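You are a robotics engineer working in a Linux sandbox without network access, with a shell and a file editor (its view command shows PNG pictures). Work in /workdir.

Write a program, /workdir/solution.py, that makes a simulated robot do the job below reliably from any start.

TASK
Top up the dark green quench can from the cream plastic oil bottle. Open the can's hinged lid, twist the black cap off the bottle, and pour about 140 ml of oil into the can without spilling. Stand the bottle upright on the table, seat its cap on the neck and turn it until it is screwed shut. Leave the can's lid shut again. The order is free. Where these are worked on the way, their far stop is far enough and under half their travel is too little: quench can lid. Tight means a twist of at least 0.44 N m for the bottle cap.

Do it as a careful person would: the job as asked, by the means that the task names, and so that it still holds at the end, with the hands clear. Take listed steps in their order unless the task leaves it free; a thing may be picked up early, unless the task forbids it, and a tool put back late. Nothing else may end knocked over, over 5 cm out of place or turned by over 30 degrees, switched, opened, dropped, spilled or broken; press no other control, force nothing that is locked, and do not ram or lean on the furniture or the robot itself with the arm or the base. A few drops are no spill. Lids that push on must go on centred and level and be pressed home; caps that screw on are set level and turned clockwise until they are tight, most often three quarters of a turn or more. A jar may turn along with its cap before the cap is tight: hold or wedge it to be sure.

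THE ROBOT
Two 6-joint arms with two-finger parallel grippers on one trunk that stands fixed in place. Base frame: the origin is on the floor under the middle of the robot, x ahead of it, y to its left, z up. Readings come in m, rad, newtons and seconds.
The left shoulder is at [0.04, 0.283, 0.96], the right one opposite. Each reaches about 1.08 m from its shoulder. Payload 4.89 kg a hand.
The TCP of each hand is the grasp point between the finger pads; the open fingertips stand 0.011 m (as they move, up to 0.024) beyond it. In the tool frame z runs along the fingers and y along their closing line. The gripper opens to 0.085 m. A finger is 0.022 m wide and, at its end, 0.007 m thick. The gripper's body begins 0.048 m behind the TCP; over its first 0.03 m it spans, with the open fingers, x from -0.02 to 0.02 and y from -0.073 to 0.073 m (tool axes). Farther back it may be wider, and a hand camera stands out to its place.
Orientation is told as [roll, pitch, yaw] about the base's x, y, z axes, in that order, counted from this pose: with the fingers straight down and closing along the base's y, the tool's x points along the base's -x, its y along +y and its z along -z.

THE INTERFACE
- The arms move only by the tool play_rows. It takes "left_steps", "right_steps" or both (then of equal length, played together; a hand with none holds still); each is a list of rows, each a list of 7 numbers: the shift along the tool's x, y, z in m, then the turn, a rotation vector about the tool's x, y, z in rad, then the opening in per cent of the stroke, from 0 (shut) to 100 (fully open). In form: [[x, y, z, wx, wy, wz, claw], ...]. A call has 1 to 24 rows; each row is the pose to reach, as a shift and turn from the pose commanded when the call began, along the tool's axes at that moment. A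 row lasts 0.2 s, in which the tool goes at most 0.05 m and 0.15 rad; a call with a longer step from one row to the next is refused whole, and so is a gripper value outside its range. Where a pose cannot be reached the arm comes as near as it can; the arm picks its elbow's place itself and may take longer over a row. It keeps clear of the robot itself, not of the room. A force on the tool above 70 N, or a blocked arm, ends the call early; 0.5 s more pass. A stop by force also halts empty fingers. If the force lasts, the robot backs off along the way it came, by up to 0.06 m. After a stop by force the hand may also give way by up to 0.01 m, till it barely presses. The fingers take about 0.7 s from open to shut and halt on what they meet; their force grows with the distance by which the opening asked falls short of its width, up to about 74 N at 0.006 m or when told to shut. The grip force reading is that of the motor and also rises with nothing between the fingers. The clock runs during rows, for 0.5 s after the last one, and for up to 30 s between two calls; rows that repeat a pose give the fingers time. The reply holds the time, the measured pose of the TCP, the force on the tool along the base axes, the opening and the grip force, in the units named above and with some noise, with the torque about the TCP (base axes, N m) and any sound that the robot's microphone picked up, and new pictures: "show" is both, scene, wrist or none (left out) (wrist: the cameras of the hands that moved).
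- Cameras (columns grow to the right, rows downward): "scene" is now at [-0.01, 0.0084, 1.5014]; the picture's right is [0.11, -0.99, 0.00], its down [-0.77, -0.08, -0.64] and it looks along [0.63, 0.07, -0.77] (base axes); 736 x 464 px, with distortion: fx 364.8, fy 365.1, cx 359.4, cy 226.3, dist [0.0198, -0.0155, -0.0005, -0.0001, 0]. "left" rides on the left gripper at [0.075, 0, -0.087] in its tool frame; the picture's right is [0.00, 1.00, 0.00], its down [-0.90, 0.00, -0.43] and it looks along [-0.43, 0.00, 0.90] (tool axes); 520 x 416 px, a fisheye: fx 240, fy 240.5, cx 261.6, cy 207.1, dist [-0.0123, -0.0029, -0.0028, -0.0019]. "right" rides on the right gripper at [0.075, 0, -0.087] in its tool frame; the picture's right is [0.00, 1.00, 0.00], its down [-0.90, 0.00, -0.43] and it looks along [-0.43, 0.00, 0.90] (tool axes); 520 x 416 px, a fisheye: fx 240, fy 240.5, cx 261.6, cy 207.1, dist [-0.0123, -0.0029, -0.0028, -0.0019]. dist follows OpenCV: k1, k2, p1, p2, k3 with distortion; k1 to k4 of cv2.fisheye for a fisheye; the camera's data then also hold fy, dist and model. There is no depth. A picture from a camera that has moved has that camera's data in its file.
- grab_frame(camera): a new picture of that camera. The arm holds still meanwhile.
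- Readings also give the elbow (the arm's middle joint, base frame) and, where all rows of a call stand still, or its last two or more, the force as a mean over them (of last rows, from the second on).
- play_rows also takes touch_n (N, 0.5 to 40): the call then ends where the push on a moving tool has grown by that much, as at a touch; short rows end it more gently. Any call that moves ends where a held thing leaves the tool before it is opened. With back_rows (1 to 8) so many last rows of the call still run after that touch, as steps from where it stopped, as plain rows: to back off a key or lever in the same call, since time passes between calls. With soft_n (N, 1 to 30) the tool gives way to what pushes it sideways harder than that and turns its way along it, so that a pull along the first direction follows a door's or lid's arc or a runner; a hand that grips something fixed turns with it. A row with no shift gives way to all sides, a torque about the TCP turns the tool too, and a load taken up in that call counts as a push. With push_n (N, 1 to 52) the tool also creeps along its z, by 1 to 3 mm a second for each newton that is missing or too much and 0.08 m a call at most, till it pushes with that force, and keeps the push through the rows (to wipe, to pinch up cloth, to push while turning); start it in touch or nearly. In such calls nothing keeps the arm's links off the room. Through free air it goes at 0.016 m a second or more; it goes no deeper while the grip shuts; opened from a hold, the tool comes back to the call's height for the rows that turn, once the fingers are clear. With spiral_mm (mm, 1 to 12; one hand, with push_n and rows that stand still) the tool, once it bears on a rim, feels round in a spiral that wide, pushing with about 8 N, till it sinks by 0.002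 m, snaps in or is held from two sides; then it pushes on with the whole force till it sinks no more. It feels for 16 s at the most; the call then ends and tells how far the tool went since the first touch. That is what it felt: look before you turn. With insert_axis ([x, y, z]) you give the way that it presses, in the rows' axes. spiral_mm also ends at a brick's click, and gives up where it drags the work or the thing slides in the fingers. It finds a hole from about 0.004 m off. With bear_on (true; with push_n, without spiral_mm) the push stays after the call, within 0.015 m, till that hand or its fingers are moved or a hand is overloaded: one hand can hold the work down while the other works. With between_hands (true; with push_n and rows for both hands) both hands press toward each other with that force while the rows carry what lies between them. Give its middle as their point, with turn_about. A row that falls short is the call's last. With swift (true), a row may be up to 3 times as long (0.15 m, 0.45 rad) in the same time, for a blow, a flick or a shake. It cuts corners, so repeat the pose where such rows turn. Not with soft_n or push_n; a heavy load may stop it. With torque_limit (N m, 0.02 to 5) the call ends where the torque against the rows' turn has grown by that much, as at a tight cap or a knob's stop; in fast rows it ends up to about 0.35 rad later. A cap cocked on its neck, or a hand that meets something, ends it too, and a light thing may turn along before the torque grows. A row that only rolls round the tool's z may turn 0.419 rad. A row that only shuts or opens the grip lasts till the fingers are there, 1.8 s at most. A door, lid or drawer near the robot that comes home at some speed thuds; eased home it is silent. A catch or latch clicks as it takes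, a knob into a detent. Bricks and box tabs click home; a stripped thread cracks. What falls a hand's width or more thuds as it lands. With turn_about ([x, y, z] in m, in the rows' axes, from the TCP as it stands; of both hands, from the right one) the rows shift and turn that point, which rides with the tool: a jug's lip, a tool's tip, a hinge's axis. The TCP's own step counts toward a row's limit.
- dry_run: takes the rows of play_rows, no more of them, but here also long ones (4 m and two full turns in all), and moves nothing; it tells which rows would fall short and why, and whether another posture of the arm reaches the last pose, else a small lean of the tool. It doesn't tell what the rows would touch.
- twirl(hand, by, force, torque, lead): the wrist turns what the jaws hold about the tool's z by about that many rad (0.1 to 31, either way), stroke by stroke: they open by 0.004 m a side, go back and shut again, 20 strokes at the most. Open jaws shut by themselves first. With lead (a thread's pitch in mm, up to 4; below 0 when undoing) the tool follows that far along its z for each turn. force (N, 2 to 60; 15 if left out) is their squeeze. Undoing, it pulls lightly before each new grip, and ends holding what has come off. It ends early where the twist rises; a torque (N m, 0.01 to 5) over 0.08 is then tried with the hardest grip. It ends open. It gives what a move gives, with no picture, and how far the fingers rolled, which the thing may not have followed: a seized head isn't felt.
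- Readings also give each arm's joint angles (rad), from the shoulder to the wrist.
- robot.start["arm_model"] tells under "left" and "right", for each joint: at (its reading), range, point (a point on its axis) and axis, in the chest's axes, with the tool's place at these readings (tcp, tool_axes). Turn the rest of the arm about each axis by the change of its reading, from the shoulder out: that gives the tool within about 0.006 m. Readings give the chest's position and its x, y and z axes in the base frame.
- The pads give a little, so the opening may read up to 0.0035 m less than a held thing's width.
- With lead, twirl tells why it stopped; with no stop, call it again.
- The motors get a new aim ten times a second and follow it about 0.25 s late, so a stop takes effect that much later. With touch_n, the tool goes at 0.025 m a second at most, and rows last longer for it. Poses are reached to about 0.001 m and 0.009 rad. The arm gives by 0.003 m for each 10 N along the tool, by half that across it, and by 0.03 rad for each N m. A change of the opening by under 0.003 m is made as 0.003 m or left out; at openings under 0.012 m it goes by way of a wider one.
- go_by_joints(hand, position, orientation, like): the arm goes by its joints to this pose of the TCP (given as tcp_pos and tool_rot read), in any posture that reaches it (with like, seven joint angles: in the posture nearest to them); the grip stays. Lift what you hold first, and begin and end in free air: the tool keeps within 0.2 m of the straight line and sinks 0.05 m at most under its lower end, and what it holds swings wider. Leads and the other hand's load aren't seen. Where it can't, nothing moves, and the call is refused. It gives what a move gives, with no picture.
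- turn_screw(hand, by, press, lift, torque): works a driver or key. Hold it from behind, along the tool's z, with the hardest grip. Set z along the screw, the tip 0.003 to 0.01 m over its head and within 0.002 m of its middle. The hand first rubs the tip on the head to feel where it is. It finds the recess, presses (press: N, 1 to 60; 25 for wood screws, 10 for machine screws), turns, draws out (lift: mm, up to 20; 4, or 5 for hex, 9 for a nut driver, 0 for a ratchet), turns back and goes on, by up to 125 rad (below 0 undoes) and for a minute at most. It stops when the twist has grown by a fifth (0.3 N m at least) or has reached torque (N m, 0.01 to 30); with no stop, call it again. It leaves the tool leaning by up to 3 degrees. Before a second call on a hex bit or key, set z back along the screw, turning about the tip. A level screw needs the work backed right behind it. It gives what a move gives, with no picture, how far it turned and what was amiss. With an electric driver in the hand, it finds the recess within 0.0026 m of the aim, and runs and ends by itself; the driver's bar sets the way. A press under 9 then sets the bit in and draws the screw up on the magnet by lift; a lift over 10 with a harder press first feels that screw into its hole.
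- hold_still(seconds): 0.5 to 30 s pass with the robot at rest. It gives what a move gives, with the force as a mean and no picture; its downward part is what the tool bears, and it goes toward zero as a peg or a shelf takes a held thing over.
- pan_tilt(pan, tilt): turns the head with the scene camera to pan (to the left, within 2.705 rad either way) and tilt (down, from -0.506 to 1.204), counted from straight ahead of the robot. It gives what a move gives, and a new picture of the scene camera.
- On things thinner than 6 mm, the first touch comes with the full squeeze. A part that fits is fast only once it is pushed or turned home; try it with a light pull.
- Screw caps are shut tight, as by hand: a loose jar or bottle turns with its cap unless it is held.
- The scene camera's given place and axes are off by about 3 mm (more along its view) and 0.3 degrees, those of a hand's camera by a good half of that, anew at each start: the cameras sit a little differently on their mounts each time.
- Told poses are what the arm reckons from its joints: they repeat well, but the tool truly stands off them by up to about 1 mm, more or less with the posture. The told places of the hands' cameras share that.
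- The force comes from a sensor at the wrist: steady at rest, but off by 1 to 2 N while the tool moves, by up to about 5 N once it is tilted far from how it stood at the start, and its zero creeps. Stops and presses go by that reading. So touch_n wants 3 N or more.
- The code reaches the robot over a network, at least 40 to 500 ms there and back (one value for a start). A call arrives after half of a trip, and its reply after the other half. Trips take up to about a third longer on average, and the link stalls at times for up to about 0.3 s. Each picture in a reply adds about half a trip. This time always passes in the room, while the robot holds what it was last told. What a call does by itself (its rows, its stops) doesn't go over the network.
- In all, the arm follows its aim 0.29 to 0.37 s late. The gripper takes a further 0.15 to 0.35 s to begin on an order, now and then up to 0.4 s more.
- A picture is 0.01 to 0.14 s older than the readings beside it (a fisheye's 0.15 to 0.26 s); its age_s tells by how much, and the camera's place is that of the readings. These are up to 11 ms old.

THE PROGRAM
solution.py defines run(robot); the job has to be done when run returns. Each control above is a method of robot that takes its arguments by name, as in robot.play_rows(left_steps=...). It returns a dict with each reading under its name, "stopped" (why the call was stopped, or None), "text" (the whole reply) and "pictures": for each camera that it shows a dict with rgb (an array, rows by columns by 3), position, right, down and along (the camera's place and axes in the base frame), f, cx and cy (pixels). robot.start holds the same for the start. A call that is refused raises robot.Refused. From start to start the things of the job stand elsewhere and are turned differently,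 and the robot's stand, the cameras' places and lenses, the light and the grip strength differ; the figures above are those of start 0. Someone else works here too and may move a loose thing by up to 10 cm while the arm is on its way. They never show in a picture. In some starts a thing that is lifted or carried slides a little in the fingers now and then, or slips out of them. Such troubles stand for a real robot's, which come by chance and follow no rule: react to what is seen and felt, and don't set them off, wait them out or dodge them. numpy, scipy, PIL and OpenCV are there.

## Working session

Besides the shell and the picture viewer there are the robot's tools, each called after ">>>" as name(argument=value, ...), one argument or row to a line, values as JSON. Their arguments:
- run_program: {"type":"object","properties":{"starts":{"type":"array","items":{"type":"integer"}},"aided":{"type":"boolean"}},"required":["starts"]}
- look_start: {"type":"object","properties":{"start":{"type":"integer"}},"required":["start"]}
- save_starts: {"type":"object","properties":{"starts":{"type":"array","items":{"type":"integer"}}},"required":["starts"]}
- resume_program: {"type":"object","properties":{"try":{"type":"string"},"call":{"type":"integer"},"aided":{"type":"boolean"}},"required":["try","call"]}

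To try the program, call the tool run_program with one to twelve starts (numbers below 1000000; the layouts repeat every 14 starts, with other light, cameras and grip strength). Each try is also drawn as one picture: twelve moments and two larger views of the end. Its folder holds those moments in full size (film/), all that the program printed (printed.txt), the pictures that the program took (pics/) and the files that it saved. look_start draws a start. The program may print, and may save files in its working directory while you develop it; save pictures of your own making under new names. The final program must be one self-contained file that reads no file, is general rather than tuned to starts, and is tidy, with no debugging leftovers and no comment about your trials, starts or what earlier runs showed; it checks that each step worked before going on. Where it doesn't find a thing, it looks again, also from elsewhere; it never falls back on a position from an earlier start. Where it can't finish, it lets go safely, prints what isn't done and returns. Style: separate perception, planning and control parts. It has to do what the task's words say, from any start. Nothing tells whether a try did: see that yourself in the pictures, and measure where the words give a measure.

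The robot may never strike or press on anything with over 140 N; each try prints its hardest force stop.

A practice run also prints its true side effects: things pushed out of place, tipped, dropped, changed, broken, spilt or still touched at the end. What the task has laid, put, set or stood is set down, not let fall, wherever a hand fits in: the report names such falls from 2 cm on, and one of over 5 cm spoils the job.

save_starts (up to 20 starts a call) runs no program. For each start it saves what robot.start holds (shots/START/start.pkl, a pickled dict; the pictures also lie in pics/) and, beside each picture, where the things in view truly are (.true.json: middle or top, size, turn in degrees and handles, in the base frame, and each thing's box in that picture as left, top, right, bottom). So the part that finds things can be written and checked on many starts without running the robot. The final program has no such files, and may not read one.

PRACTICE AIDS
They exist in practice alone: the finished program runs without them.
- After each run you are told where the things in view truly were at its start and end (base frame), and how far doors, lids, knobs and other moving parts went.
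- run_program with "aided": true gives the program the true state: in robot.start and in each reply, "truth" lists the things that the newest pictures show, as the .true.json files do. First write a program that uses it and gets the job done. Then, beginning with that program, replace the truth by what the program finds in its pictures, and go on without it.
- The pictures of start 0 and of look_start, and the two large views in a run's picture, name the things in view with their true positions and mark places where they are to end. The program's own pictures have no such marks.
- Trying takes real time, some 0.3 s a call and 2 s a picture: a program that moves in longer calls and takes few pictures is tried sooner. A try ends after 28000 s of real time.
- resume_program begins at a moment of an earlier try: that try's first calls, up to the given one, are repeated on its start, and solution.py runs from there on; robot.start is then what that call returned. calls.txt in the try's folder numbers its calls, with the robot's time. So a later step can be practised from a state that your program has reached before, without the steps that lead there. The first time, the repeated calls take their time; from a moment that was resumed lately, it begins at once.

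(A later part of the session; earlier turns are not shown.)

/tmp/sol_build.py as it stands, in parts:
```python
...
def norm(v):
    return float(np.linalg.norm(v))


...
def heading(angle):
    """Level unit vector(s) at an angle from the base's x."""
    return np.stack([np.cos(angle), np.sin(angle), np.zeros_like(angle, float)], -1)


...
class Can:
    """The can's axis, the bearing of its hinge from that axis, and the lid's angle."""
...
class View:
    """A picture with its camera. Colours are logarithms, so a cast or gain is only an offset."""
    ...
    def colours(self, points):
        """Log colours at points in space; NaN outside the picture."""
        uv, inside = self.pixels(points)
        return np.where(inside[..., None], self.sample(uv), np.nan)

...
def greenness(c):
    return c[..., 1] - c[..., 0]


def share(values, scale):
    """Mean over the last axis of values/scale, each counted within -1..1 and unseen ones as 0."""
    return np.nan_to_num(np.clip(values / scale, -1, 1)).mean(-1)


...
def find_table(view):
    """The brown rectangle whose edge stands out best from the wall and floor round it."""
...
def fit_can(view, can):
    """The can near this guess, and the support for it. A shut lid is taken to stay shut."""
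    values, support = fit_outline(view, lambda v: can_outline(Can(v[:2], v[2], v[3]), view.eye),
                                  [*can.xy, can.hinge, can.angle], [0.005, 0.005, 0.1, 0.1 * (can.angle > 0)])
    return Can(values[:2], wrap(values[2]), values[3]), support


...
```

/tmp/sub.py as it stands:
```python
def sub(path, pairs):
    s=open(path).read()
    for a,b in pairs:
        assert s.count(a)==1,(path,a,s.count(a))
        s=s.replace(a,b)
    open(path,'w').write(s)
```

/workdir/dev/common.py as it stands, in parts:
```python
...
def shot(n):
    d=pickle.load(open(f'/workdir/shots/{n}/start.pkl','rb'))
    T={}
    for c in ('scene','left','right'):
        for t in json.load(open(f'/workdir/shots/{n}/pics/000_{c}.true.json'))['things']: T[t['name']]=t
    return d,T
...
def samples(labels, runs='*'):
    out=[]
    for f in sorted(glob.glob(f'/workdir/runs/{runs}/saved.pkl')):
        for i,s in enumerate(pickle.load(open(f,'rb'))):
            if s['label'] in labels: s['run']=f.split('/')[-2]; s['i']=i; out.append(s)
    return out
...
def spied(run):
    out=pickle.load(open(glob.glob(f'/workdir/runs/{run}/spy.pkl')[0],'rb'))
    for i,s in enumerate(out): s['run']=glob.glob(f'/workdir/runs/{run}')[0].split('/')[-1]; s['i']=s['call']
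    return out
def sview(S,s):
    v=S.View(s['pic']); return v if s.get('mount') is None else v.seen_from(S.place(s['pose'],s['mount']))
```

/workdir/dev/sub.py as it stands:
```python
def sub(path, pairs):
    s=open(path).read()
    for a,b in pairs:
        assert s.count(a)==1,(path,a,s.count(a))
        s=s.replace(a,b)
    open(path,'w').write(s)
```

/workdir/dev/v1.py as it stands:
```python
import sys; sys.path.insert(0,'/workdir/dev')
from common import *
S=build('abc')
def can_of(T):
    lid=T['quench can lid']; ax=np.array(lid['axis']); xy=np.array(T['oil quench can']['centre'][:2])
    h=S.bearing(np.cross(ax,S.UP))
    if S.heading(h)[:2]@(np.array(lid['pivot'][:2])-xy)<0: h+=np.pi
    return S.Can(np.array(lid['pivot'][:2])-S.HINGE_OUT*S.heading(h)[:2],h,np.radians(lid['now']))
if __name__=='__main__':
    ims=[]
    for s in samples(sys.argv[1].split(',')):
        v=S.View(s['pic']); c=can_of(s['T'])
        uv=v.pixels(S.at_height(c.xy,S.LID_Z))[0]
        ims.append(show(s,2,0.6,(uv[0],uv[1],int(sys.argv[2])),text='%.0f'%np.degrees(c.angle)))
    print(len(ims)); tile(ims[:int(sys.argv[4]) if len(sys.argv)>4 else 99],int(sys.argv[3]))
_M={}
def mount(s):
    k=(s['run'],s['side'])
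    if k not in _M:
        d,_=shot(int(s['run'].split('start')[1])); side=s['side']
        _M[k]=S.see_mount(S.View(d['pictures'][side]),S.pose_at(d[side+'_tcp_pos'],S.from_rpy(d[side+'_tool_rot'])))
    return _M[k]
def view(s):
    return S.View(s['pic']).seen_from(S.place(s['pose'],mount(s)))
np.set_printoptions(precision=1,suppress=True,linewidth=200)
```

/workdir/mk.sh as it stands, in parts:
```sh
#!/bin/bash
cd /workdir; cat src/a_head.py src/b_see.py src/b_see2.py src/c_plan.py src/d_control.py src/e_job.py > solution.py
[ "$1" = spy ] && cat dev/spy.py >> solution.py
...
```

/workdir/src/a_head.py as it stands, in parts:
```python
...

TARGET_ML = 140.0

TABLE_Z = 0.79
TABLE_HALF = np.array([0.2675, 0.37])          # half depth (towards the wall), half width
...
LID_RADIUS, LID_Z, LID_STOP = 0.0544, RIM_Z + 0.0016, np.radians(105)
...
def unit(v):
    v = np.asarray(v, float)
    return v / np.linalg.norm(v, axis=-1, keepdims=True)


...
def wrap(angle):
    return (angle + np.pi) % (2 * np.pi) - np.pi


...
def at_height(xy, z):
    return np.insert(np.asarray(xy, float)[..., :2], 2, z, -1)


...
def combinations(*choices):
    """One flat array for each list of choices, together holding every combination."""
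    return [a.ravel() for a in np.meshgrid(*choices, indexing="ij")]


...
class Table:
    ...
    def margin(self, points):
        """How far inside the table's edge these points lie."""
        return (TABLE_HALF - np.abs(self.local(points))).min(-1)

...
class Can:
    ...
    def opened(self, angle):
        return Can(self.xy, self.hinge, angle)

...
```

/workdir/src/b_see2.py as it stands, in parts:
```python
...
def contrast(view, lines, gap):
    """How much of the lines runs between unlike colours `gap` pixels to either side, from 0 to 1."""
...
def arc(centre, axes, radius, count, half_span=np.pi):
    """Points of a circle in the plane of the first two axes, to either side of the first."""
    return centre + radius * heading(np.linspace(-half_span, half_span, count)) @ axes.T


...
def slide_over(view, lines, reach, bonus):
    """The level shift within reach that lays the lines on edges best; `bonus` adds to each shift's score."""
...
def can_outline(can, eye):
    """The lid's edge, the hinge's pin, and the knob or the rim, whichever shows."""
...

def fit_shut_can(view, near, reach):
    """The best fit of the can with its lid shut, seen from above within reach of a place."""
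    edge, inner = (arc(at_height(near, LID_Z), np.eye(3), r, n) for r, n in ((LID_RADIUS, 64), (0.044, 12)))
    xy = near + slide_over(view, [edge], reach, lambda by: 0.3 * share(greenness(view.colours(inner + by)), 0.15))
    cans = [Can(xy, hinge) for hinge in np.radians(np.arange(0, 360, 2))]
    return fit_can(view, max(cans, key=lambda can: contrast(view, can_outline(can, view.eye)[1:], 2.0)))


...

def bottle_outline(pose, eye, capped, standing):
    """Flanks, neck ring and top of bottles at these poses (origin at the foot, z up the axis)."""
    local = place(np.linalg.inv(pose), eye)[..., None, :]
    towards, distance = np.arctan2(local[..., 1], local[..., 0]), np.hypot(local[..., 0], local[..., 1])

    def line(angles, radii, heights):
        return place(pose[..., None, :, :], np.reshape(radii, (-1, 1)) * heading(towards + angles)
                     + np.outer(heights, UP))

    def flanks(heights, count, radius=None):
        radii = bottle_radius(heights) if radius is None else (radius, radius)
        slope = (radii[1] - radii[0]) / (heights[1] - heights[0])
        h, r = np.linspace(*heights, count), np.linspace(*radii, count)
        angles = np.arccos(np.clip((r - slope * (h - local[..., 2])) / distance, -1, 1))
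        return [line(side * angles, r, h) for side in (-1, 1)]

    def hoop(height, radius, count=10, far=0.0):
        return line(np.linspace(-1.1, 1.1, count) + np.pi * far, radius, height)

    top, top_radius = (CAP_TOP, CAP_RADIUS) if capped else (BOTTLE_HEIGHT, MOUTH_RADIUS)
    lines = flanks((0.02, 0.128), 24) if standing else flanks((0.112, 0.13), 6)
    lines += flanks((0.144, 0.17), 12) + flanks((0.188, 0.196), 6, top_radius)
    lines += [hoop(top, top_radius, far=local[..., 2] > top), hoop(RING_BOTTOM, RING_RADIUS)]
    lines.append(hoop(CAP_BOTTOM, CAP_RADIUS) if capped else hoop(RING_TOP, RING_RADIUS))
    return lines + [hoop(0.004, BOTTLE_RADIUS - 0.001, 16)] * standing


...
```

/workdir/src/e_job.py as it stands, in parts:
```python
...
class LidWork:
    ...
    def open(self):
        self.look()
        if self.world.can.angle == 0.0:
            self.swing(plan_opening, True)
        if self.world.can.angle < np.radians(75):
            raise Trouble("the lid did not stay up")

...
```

View /tmp/m.png

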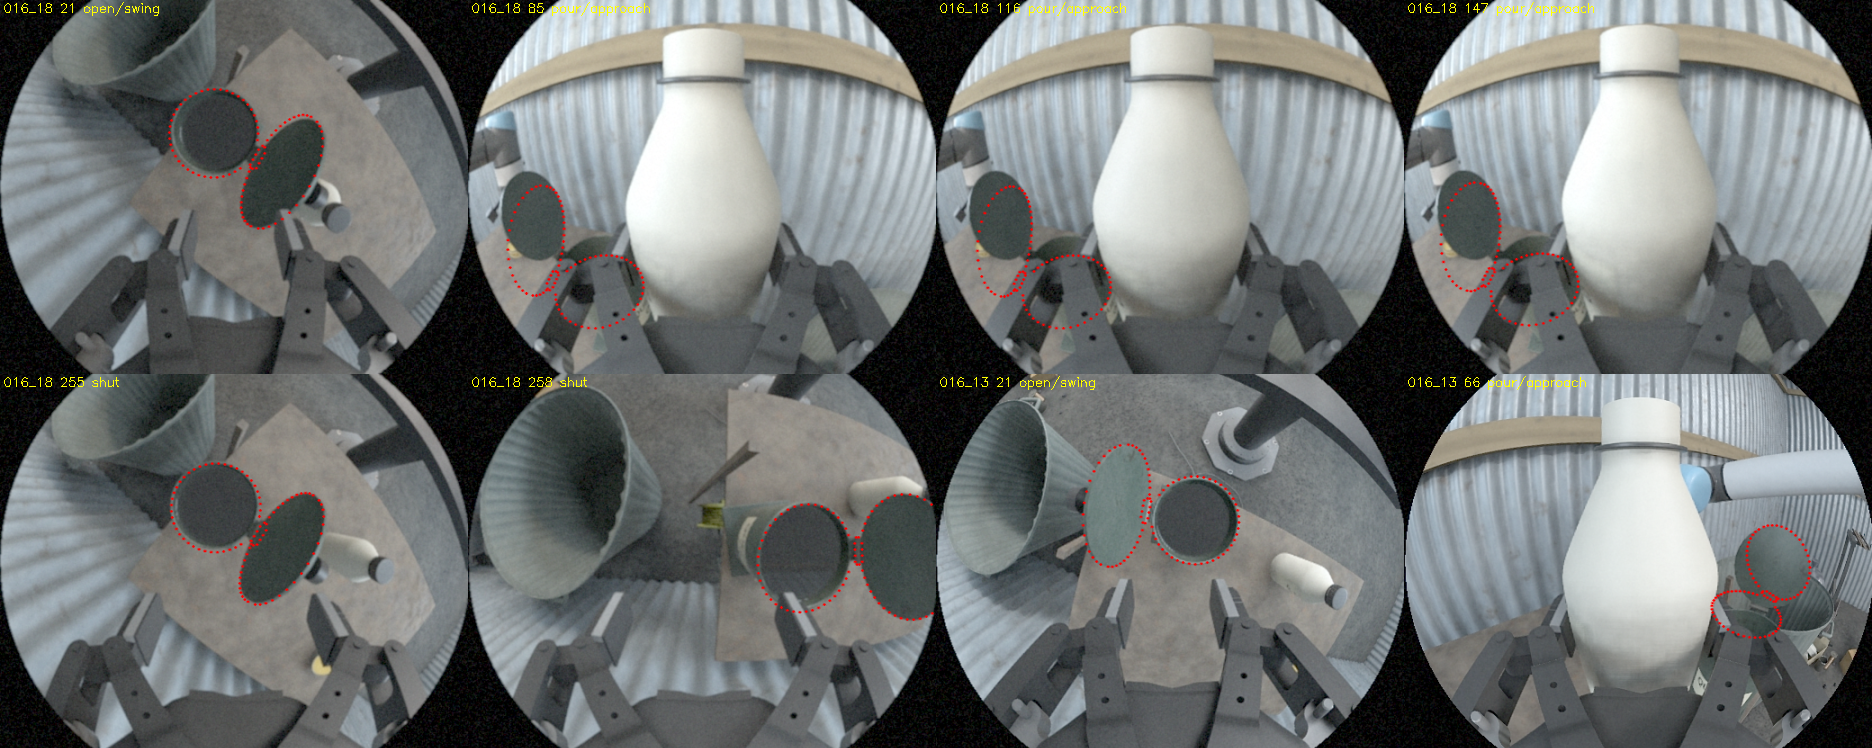

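```bash
cd /workdir; cat > dev/cases.py <<'E'
import sys; sys.path.insert(0,'/workdir/dev')
from common import *
from v1 import S, can_of, view
_T={}
def table_of(run):
    n=int(run.split('start')[1])%14
    if n not in _T: _T[n]=S.find_table(S.View(shot(n)[0]['pictures']['scene']))
    return _T[n]
def cases(old, new, runs='*'):
    out=[(s,view(s)) for s in samples(old)] if runs=='*' else []
    for run in sorted(glob.glob('/workdir/runs/%s/spy.pkl'%runs)):
        out+=[(s,sview(S,s)) for s in spied(run.split('/')[-2]) if s['side']!='scene' and new(s)]
    return out
def is_top(s):
    return 'quench can lid' in s['T'] and s['pose'][2,2]<-.5 and s['label'].split('/')[-1] in ('open','shut','swing','approach') and (s['width']>.08 or s['width']<.04) and s['call']>2
def is_lookout(s): return s['label'].endswith('pour/approach') and abs(s['pose'][2,2])<.1
def is_standoff(s): return s['label'].endswith('open/swing') and .04<s['width']<.06 and s['T']['quench can lid']['now']<5
E
cat > /tmp/t.py <<'E'
import sys; sys.path.insert(0,'/workdir/dev')
from cases import *
rng=np.random.default_rng(0); A=[];B=[]
for s,v in cases(['lookout'],is_lookout):
    c=can_of(s['T']); c=S.Can(c.xy+rng.normal(size=2)*.001,c.hinge,c.angle+rng.normal()*.02)
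    f,sup=S.fit_can(v,c); w=[]
    for k in range(12):
        g=S.Can(c.xy+rng.uniform(.02,.1)*S.heading(rng.uniform(0,7))[:2],c.hinge,c.angle); h,s2=S.fit_can(v,g)
        w.append(s2*(np.linalg.norm(h.xy-g.xy)<.012))
    print(s['run'],s['i'],'%.2f'%sup,(f.xy-c.xy)*1000,np.sort(w)[-3:]*100)
E
python /tmp/t.py
```

```text
011_start1 18 0.84 [-1.   0.4] [37.4 44.4 46.4]
011_start1 39 0.83 [ 0.5 -1.4] [17.9 23.  34.2]
012_start0 18 0.76 [ 2.  -1.6] [24.7 25.8 35.3]
012_start0 38 0.81 [-1.3 -2.2] [22.4 24.4 44.2]
012_start2 21 0.83 [-0.3  0.1] [31.1 31.4 33.3]
012_start2 42 0.83 [-1.3 -0.5] [29.2 38.9 53.4]
012_start3 18 0.75 [ 2.5 -2.3] [16.9 26.8 29. ]
012_start3 39 0.73 [ 1.  -2.7] [25.2 34.6 44.9]
012_start4 21 0.68 [2.6 1.5] [29.3 30.6 33.1]
012_start4 41 0.83 [3.1 2. ] [40.7 40.8 42.9]
012_start5 18 0.89 [ 1.2 -1.8] [23.5 24.6 34.8]
012_start5 40 0.86 [ 0.8 -3.2] [27.2 37.5 37.6]
012_start6 18 0.77 [ 0.1 -1.9] [13.7 14.4 15. ]
012_start6 38 0.76 [-0.3 -1.3] [17.3 30.2 33.6]
012_start7 18 0.90 [0.8 0.1] [18.9 21.  46.3]
012_start7 38 0.91 [ 2.2 -0.2] [16.1 29.9 33.6]
012_start8 18 0.89 [ 1.7 -1.7] [16.8 17.7 18. ]
012_start8 40 0.88 [ 2.5 -2.4] [21.5 23.5 37.1]
015_start10 83 0.51 [-2.4 -0.4] [36.7 37.8 41.5]
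015_start10 185 0.53 [-0.4  4.1] [32.2 32.8 52.3]
015_start10 229 0.41 [-0.   0.5] [30.1 31.6 33.1]
015_start11 67 0.71 [1.9 3.1] [20.1 21.5 23. ]
015_start11 168 0.74 [2.5 1.8] [18.5 18.5 27.2]
016_start13 66 0.67 [-0.2  1.3] [28.7 35.7 38.5]
016_start13 93 0.64 [-1.   0.5] [32.4 34.8 44.3]
016_start13 120 0.62 [-0.4 -1. ] [27.5 29.3 34.5]
016_start13 146 0.66 [-2.3  0.2] [21.3 22.6 33.5]
016_start13 172 0.61 [-0.   3.1] [26.4 28.7 28.7]
016_start13 198 0.65 [-1.1  0.9] [30.2 30.8 32.2]
016_start13 224 0.71 [-0.2 -0.5] [26.1 27.8 31.8]
016_start13 251 0.68 [-4.6  1.7] [27.9 30.9 34. ]
016_start14 66 0.56 [-0.5  0.7] [16.8 18.1 24.2]
016_start15 65 0.68 [ 0.6 -3. ] [20.  23.  24.1]
016_start16 86 0.59 [0.6 0.7] [29.3 29.5 45.5]
016_start17 67 0.70 [ 2.6 -1.7] [17.6 17.6 31.5]
016_start18 85 0.59 [5.7 0.4] [32.8 33.  40.8]
016_start18 116 0.63 [5.2 1.7] [34.8 37.6 44.2]
016_start18 147 0.61 [ 0.3 -0.2] [32.5 33.7 38.4]
```

```bash
cd /workdir; python - <<'E'
import sys; sys.path.insert(0,'/workdir/dev')
from sub import sub
s=open('src/b_see2.py').read()
a=s.index('def fit_shut_can'); b=s.index('def bottle_outline')
s=s[:a]+'''def off_table(table, points):
    return table.margin(points)[:, 0] < 0.03


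def fit_shut_can(view, table, near):
    """The best fit of the can with its lid shut, seen from above, as far from a place as it may have been moved."""
    edge, inner = (arc(at_height(near, LID_Z), np.eye(3), r, n) for r, n in ((LID_RADIUS, 64), (0.044, 12)))
    xy = near + slide_over(view, [edge], MOVED_BY, lambda by: 0.3 * share(greenness(view.colours(inner + by)), 0.15)
                           - off_table(table, near + by[..., :2]))
    cans = [Can(xy, hinge) for hinge in np.radians(np.arange(0, 360, 2))]
    return fit_can(view, max(cans, key=lambda can: contrast(view, can_outline(can, view.eye)[1:], 2.0)))


def fit_open_can(view, table, can, reach):
    """The best fit of the can with its lid open, within reach of where it was."""
    lines = can_outline(can.opened(can.angle or LID_STOP), view.eye)
    xy = can.xy + slide_over(view, [lines[0], lines[-1]], reach, lambda by: -1.0 * off_table(table, can.xy + by[..., :2]))
    cans = [Can(xy, can.hinge + by, angle) for by, angle in
            zip(*combinations(3 * reach * np.linspace(-1, 1, 15), np.radians(np.arange(75, 106, 2))))]
    return fit_can(view, max(cans, key=lambda can: contrast(view, can_outline(can, view.eye)[:1], 3.0)))


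def see_can(view, table, can):
    """The can near where it was, seen from above with its lid shut or open; None if it is not there."""
    found, support = fit_shut_can(view, table, can.xy)
    if support > 0.72:
        return found
    found, support = max((fit_open_can(view, table, can, reach) for reach in (0.0, MOVED_BY)), key=lambda fit: fit[1])
    return found if support > 0.52 else None


def can_is_there(view, table, can, least_support):
    """Whether a partial view from the side fits the open can at its place, and nowhere else clearly better."""
    found, support = max(fit_can(view, can), fit_open_can(view, table, can, MOVED_BY), key=lambda fit: fit[1])
    return support > least_support if norm(found.xy - can.xy) < 0.012 else support < 0.55 - least_support


'''+s[b:]
open('src/b_see2.py','w').write(s)
sub('src/a_head.py',[("return v / np.linalg.norm(v, axis=-1, keepdims=True)","return v / (np.linalg.norm(v, axis=-1, keepdims=True) + 1e-15)"),
("TARGET_ML = 140.0\n","TARGET_ML = 140.0\nMOVED_BY = 0.115                               # the farthest that a thing may be from where it was seen\n")])
E
cat > /tmp/t.py <<'E'
import sys; sys.path.insert(0,'/workdir/dev')
from cases import *
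rng=np.random.default_rng(0); A=[];B=[]
for s,v in cases(['lid_top','open_top','open_top_after'],is_top):
    c=can_of(s['T']); tb=table_of(s['run']); t=time.time()
    g=S.Can(c.xy+rng.normal(size=2)*.001,c.hinge,c.angle+(c.angle>.1)*rng.normal()*.02)
    m=S.Can(c.xy+rng.uniform(.02,.1)*S.heading(rng.uniform(0,7))[:2],c.hinge+rng.normal()*.1,1.8)
    a=S.fit_shut_can(v,tb,m.xy); b=S.fit_open_can(v,tb,g,0.); d=S.fit_open_can(v,tb,m,.115)
    f=S.see_can(v,tb,g); f2=S.see_can(v,tb,m)
    e=lambda f: 'NONE' if f is None else '%s h %.1f a %.1f'%((f.xy-c.xy)*1000,np.degrees(S.wrap(f.hinge-c.hinge)),np.degrees(f.angle-c.angle))
    bad=lambda f: f is None or np.linalg.norm(f.xy-c.xy)>.003 or abs(f.angle-c.angle)>.05
    (A if c.angle<.1 else B).append([a[1],b[1],d[1]])
    if bad(f) or bad(f2): print(s['run'],s['i'],'true %.0f'%np.degrees(c.angle),'%.2f %.2f %.2f'%(a[1],b[1],d[1]),e(f),'|',e(f2))
for X in (A,B): print(len(X),np.percentile(X,[0,10,50,90,100],axis=0).T*100)
n=0;fa=0;miss=0;N=0
for s,v in cases(['lookout'],is_lookout):
    c=can_of(s['T']); tb=table_of(s['run']); g=S.Can(c.xy+rng.normal(size=2)*.001,c.hinge,c.angle+rng.normal()*.02)
    r=[S.can_is_there(v,tb,g,.4),S.can_is_there(v,tb,g,0.)]
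    ms=[S.Can(c.xy+rng.uniform(.02,.1)*S.heading(rng.uniform(0,7))[:2],c.hinge,c.angle) for k in range(3)]
    w=[S.can_is_there(v,tb,m,.4) for m in ms]
    if not all(r) or any(w): print('lookout',s['run'],s['i'],r,w)
E
python /tmp/t.py
```

```text
012_start4 3 true 105 0.35 0.58 0.55 [1.6 2. ] h 1.0 a -3.0 | [-3.5  0.9] h -1.0 a -2.9
012_start4 51 true 105 0.28 0.54 0.60 [1.3 2.5] h 0.7 a -3.0 | [1.4 2.5] h 0.7 a -2.9
012_start5 3 true 105 0.29 0.88 0.57 [-1.2  0.3] h 0.1 a 0.7 | [-2.9 -2.8] h 1.9 a -1.9
015_start10 322 true 105 0.46 0.68 0.68 [-2.  -0.9] h -0.3 a -2.9 | [-2.  -0.8] h -0.3 a -2.9
016_start13 305 true 105 0.43 0.75 0.61 [-0.5 -2.2] h 0.6 a 0.1 | [ 2.4 -3.1] h -0.8 a -2.0
016_start18 106 true 105 0.37 0.62 0.62 [ 3.4 -0.1] h 2.3 a -0.2 | [ 3.4 -0.2] h 2.2 a -0.2
016_start18 137 true 105 0.37 0.55 0.54 [ 3.1 -0.2] h 2.2 a -0.2 | [ 3.2 -0.1] h 2.3 a -0.3
016_start18 255 true 105 0.44 0.66 0.68 [-0.1  2.9] h 0.2 a -3.6 | [-0.   2.9] h 0.2 a -3.6
016_start18 258 true 105 0.42 0.70 0.55 [1.7 0.8] h 1.6 a 0.8 | [-5.3  0.9] h -2.6 a 0.0
016_start18 264 true 105 0.57 0.61 0.61 [1.  2.6] h 0.6 a -3.6 | [1.1 2.5] h 0.6 a -3.4
016_start18 282 true 105 0.44 0.37 0.55 [-0.7 -0.5] h 13.8 a -18.1 | [-0.7 -0.4] h 14.1 a -18.2
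016_start18 297 true 105 0.48 0.72 0.38 [-1.   0.6] h -0.2 a 0.1 | NONE
20 [[ 88.2  91.   97.8 100.  100. ]
 [ 19.9  22.4  26.9  34.6  38.7]
 [  9.5  16.9  28.2  42.9  44.7]]
43 [[25.  29.7 38.  49.8 63.4]
 [37.3 58.4 74.7 88.  91.6]
 [38.5 55.7 73.2 88.4 91.5]]
```

```bash
cd /workdir && cat mk.sh && wc -l src/*.py && cat src/a_head.py src/b_see.py
```

```text
#!/bin/bash
cd /workdir; cat src/a_head.py src/b_see.py src/b_see2.py src/c_plan.py src/d_control.py src/e_job.py > solution.py
[ "$1" = spy ] && cat dev/spy.py >> solution.py
python -c "import ast;ast.parse(open('solution.py').read())"; python -m pyflakes solution.py 2>/dev/null | head; wc -l solution.py
  195 src/a_head.py
  184 src/b_see.py
  271 src/b_see2.py
  423 src/c_plan.py
  189 src/d_control.py
  506 src/e_job.py
 1768 total
"""Top up the quench can with about 140 ml of oil from the bottle, and shut both again.

Parts: geometry, perception (pictures -> places, oil level), planning (kinematics, clearance,
paths), control (checked arm moves) and the job itself.
"""
import warnings
from contextlib import suppress
from copy import copy
from dataclasses import dataclass, field, replace
from itertools import dropwhile

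import cv2
import numpy as np
from numpy.lib.stride_tricks import sliding_window_view
from scipy.ndimage import gaussian_filter1d, map_coordinates
from scipy.optimize import least_squares
from scipy.spatial.distance import cdist
from scipy.spatial.transform import Rotation

# ======================================================================================
# The things of the job (m, rad, ml) and small geometry helpers
# ======================================================================================

TARGET_ML = 140.0
MOVED_BY = 0.115                               # the farthest that a thing may be from where it was seen

TABLE_Z = 0.79
TABLE_HALF = np.array([0.2675, 0.37])          # half depth (towards the wall), half width

CAN_RADIUS, CAN_BORE, RIM_Z = 0.0518, 0.0493, TABLE_Z + 0.18
LID_RADIUS, LID_Z, LID_STOP = 0.0544, RIM_Z + 0.0016, np.radians(105)
LID_HALF, LID_FALLS_BACK = 0.0016, np.radians(100.5)       # from this angle on it falls to its stop
HINGE_OUT, HINGE_Z = 0.059, RIM_Z + 0.004      # hinge axis: from the can's axis, height
PIN_RADIUS, PIN_HALF = 0.004, 0.0142
KNOB_OUT, KNOB_Z, KNOB_RADIUS = 0.030, RIM_Z + 0.030, 0.011
ML_PER_M = 1e6 * np.pi * CAN_BORE ** 2         # of oil level in the can

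BOTTLE_RADIUS, BOTTLE_HEIGHT, MOUTH_RADIUS, MOUTH_BORE = 0.0352, 0.198, 0.0149, 0.0128
BOTTLE_OUTLINE = np.array([[0.0, 0.033], [0.006, BOTTLE_RADIUS], [0.13, BOTTLE_RADIUS], [0.144, 0.0297],
                           [0.17, 0.0166], [0.176, MOUTH_RADIUS]])      # height, radius
RING_BOTTOM, RING_TOP, RING_RADIUS = 0.1802, 0.1823, 0.0175              # the dark ring on the neck
CAP_BOTTOM, CAP_TOP, CAP_RADIUS = 0.1855, 0.201, 0.0178                  # when it is screwed shut
GRIP_HEIGHT = 0.10                             # of the holding hand on the bottle

UP = np.array([0.0, 0.0, 1.0])
TOOL_DOWN = np.diag([-1.0, 1.0, -1.0])
CAMERA_AT, CAMERA_TILT = np.array([0.075, 0.0, -0.087]), 0.445
FULL_OPENING = 0.085


class Trouble(Exception):
    """A step did not work."""


def unit(v):
    v = np.asarray(v, float)
    return v / (np.linalg.norm(v, axis=-1, keepdims=True) + 1e-15)


def norm(v):
    return float(np.linalg.norm(v))


def wrap(angle):
    return (angle + np.pi) % (2 * np.pi) - np.pi


def heading(angle):
    """Level unit vector(s) at an angle from the base's x."""
    return np.stack([np.cos(angle), np.sin(angle), np.zeros_like(angle, float)], -1)


def bearing(v):
    return float(np.arctan2(v[1], v[0]))


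def at_height(xy, z):
    return np.insert(np.asarray(xy, float)[..., :2], 2, z, -1)


def turn(vector):
    """Rotation matrix of a rotation vector."""
    return cv2.Rodrigues(np.asarray(vector, float))[0]


def turn_of(matrix):
    return Rotation.from_matrix(matrix).as_rotvec()


def spin(axis, angle):
    """Rotation matrices about x, y or z (0, 1 or 2)."""
    i, j = (axis + 1) % 3, (axis + 2) % 3
    matrix = np.zeros(np.shape(angle) + (3, 3))
    matrix[..., axis, axis] = 1.0
    matrix[..., i, i] = matrix[..., j, j] = np.cos(angle)
    matrix[..., j, i], matrix[..., i, j] = np.sin(angle), -np.sin(angle)
    return matrix


def frame(z, x_hint):
    """Axes (as columns) with this z, and x as near to the hint as can be."""
    z, x = np.broadcast_arrays(unit(z), np.asarray(x_hint, float))
    x = unit(x - z * np.sum(x * z, -1, keepdims=True))
    return np.stack([x, np.cross(z, x), z], -1)


def pose_at(point, axes):
    """Poses as 4 x 4 matrices."""
    pose = np.zeros(np.broadcast_shapes(np.shape(point)[:-1], np.shape(axes)[:-2]) + (4, 4))
    pose[..., :3, :3], pose[..., :3, 3], pose[..., 3, 3] = axes, point, 1.0
    return pose


def place(pose, local):
    """A point given in the pose's axes, in the base frame."""
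    return pose[..., :3, 3] + (pose[..., :3, :3] @ np.asarray(local, float)[..., None])[..., 0]


def shifted(pose, by):
    return pose_at(pose[..., :3, 3] + by, pose[..., :3, :3])


def backed(pose, distance):
    """The pose drawn back along the fingers."""
    return shifted(pose, -distance * pose[..., :3, 2])


def combinations(*choices):
    """One flat array for each list of choices, together holding every combination."""
    return [a.ravel() for a in np.meshgrid(*choices, indexing="ij")]


def from_rpy(rpy):
    return Rotation.from_euler("xyz", rpy).as_matrix() @ TOOL_DOWN


def to_rpy(matrix):
    with warnings.catch_warnings():
        warnings.simplefilter("ignore")
        return Rotation.from_matrix(matrix @ TOOL_DOWN).as_euler("xyz")


def bottle_radius(height):
    return np.interp(height, *BOTTLE_OUTLINE.T)


class Table:
    def __init__(self, centre, to_wall):
        self.centre = np.asarray(centre, float)
        self.axes = np.array([heading(to_wall)[:2], heading(to_wall + np.pi / 2)[:2]])

    def local(self, points):
        return (np.asarray(points)[..., :2] - self.centre) @ self.axes.T

    def margin(self, points):
        """How far inside the table's edge these points lie."""
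        return (TABLE_HALF - np.abs(self.local(points))).min(-1)

    def grid(self, step, margin):
        a, b = (np.arange(-h + margin, h - margin + 1e-9, step) for h in TABLE_HALF)
        return self.centre + np.stack(np.meshgrid(a, b), -1).reshape(-1, 2) @ self.axes


class Can:
    """The can's axis, the bearing of its hinge from that axis, and the lid's angle."""

    def __init__(self, xy, hinge=0.0, angle=0.0):
        self.xy, self.hinge, self.angle = np.asarray(xy, float), hinge, angle

    def opened(self, angle):
        return Can(self.xy, self.hinge, angle)

    @property
    def pivot(self):
        return at_height(self.xy, HINGE_Z) + HINGE_OUT * heading(self.hinge)

    @property
    def lid_axes(self):
        """Columns: from the knob towards the hinge, the hinge's axis, the lid's upper normal."""
        shut = frame(UP, heading(self.hinge))
        return turn(shut[:, 1] * self.angle) @ shut

    def on_lid(self, out, z):
        """The point of the lid that is `out` from the can's axis at height z when it is shut."""
        return self.pivot + self.lid_axes @ np.array([-HINGE_OUT - out, 0.0, z - HINGE_Z])

    @property
    def knob(self):
        return self.on_lid(KNOB_OUT, KNOB_Z)

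    @property
    def lid_centre(self):
        return self.on_lid(0.0, LID_Z)


# ======================================================================================
# Perception
# ======================================================================================

class View:
    """A picture with its camera. Colours are logarithms, so a cast or gain is only an offset."""

    def __init__(self, picture):
        self.rgb = np.asarray(picture["rgb"])
        self.eye = np.asarray(picture["position"], float)
        u, _, v = np.linalg.svd(np.column_stack([picture[k] for k in ("right", "down", "along")]))
        self.axes = u @ v
        self.focal = np.array([picture["f"], picture.get("fy", picture["f"])], float)
        self.middle = np.array([picture["cx"], picture["cy"]], float)
        self.dist = np.append(np.asarray(picture.get("dist", []), float), np.zeros(5))
        self.fisheye = picture.get("model") == "fisheye"
        self.log = np.log(cv2.GaussianBlur(self.rgb.astype(np.float32), (0, 0), 0.7) + 10.0)

    def seen_from(self, eye):
        view = copy(self)
        view.eye = eye
        return view

    def pixels(self, points):
        """Where points show, and whether they are inside the picture."""
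        c = (np.asarray(points, float) - self.eye) @ self.axes
        k, radial = self.dist, np.hypot(c[..., 0], c[..., 1]) + 1e-12
        off_axis = np.arctan2(radial, c[..., 2])
        if self.fisheye:
            t2 = off_axis ** 2
            bent = off_axis * (1 + t2 * (k[0] + t2 * (k[1] + t2 * (k[2] + t2 * k[3]))))
            flat = c[..., :2] * (bent / radial)[..., None]
        else:
            x, y = (c[..., i] / np.maximum(c[..., 2], 1e-6) for i in (0, 1))
            r2 = x * x + y * y
            gain = 1 + r2 * (k[0] + r2 * (k[1] + r2 * k[4]))
            flat = np.stack([x * gain + 2 * k[2] * x * y + k[3] * (r2 + 2 * x * x),
                             y * gain + 2 * k[3] * x * y + k[2] * (r2 + 2 * y * y)], -1)
        uv = flat * self.focal + self.middle
        size = np.array(self.rgb.shape[1::-1])
        return uv, (off_axis < 1.05) & np.all((uv > 1) & (uv < size - 2), -1)

    def sample(self, uv):
        """Log colours at pixels."""
        where = [uv[..., 1].ravel(), uv[..., 0].ravel()]
        return np.stack([map_coordinates(self.log[..., i], where, order=1, mode="nearest")
                         for i in range(3)], -1).reshape(*uv.shape[:-1], 3)

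    def colours(self, points):
        """Log colours at points in space; NaN outside the picture."""
        uv, inside = self.pixels(points)
        return np.where(inside[..., None], self.sample(uv), np.nan)

    def trace(self, line):
        """Pixels of a line in space, its normals in the picture, and which of its points show."""
        uv, inside = self.pixels(line)
        return uv, unit(np.gradient(uv, axis=-2)[..., ::-1] * [1, -1] + 1e-9), inside

    def across(self, points, axis=UP):
        """Unit vectors at the points, square to both the line of sight and the axis."""
        return unit(np.cross(np.asarray(points) - self.eye, axis))


def brightness(c):
    return c.mean(-1)


def redness(c):
    return c[..., 0] - c[..., 2]


def greenness(c):
    return c[..., 1] - c[..., 0]


def share(values, scale):
    """Mean over the last axis of values/scale, each counted within -1..1 and unseen ones as 0."""
    return np.nan_to_num(np.clip(values / scale, -1, 1)).mean(-1)


def best_place(score, places, step):
    """The best of these places, sharpened on a finer grid, and its score."""
    best = places[np.argmax(score(places))]
    ticks = np.linspace(-step, step, 9)
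    near = best + np.stack(np.meshgrid(ticks, ticks), -1).reshape(-1, 2)
    values = score(near)
    return near[np.argmax(values)], float(values.max())


def find_table(view):
    """The brown rectangle whose edge stands out best from the wall and floor round it."""
    ticks = np.linspace(-0.92, 0.92, 12)
    outward = np.repeat([[1.0, 0.0], [-1.0, 0.0], [0.0, 1.0], [0.0, -1.0]], len(ticks), 0)
    edge = (outward + np.tile(ticks, 4)[:, None] * outward[:, ::-1]) * TABLE_HALF

    def score(centres, angle, gap):
        axes = Table((0, 0), angle).axes
        inner, outer = (view.colours(at_height(centres[:, None] + (edge + s * gap * outward) @ axes, TABLE_Z))
                        for s in (-1, 1))
        return share(redness(inner - outer) - greenness(inner - outer), 0.15)

    def search(xs, ys, angles, gap):
        centres = np.stack(np.meshgrid(xs, ys), -1).reshape(-1, 2)
        values = np.array([score(centres, angle, gap) for angle in angles])
        i, j = np.unravel_index(np.argmax(values), values.shape)
        return centres[j], angles[i], values[i, j]

    centre, angle, value = search(np.arange(0.55, 1.05, 0.025), np.arange(-0.45, 0.46, 0.025),
                                  np.radians(np.arange(-75, 76, 7.5)), 0.03)
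    for reach, sweep, gap in ((0.03, 0.1, 0.014), (0.008, 0.025, 0.007)):
        ticks9 = np.linspace(-1, 1, 9)
        centre, angle, value = search(centre[0] + reach * ticks9, centre[1] + reach * ticks9,
                                      angle + sweep * ticks9, gap)
    return Table(centre, angle) if value > 0.3 else None


def table_colour(view, table):
    return np.nanmedian(view.colours(np.insert(table.grid(0.03, 0.02), 2, TABLE_Z, -1)), 0)


def upright_samples(view, places, heights, offsets):
    """Colours on the cross-sections of things that stand at the places: [place, sample, rgb]."""
    feet = np.insert(places, 2, TABLE_Z, -1)
    side = view.across(feet)
    return view.colours(feet[:, None] + np.outer(heights, UP) + side[:, None] * np.asarray(offsets)[:, None])


def spot_bottle(view, table):
    """Rough place of the standing bottle: a bright outline with a dark top."""
    ground = brightness(table_colour(view, table))
    heights = np.tile(np.linspace(0.01, 0.16, 8), 2)
    sides = np.repeat([-1.0, 1.0], 8)

    def score(places):
        def level(h, offsets):
            return brightness(upright_samples(view, places, h, offsets))
        inner = level(heights, sides * (bottle_radius(heights) - 0.006))
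        outer = level(heights, sides * (bottle_radius(heights) + 0.006))
        neck = level(np.full(3, 0.158), np.array([-0.008, 0, 0.008]))
        cap = level(np.full(3, 0.199), np.array([-0.008, 0, 0.008]))
        return (share(inner - ground, 1.0) + share(inner - outer, 1.0) + 0.5 * share(neck - cap, 1.2)) / 2.5

    xy, value = best_place(score, table.grid(0.008, 0.0), 0.008)
    return xy if value > 0.5 else None


def spot_can(view, table):
    """Rough place of the can: a green outline, darker than the table."""
    ground = table_colour(view, table)
    heights = np.tile(np.linspace(0.03, 0.18, 7), 2)
    sides = np.repeat([-1.0, 1.0], 7)

    def green(c):
        return greenness(c) + 0.5 * (c[..., 1] - c[..., 2]) - 0.15 * brightness(c)

    def score(places):
        inner, outer = (upright_samples(view, places, heights, sides * (CAN_RADIUS + d)) for d in (-0.01, 0.012))
        feet = np.insert(places, 2, TABLE_Z, -1)[:, None]
        away = heading(np.arctan2(*(feet - view.eye)[..., 1::-1].transpose(2, 0, 1)) + np.linspace(-1, 1, 7))
        top, past = (view.colours(feet + (LID_Z - TABLE_Z) * UP + (LID_RADIUS + d) * away) for d in (-0.012, 0.014))
        foot, before = (view.colours(feet - r * away) for r in (0.048, 0.09))
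        ends = share(green(top - past), 0.2) + share(green(foot - before), 0.3)
        return (share(green(inner - ground), 0.3) + share(green(inner - outer), 0.25) + 0.5 * ends) / 3

    xy, value = best_place(score, table.grid(0.008, 0.02), 0.008)
    return xy if value > 0.45 else None


def spot_tins(view, table):
    """Places of low, strongly yellow things on the table."""
    places = table.grid(0.005, 0.015)
    c = view.colours(np.insert(places, 2, TABLE_Z + 0.022, -1)) - table_colour(view, table)
    hits = places[np.nan_to_num(c[:, :2].mean(-1) - c[:, 2]) > 0.33]
    found = []
    while len(hits) >= 12:
        crowd = np.linalg.norm(hits[:, None] - hits, axis=-1) < 0.05
        group = crowd[np.argmax(crowd.sum(1))]
        if group.sum() < 12:
            break
        found.append(hits[group].mean(0))
        hits = hits[~group]
    return found
```

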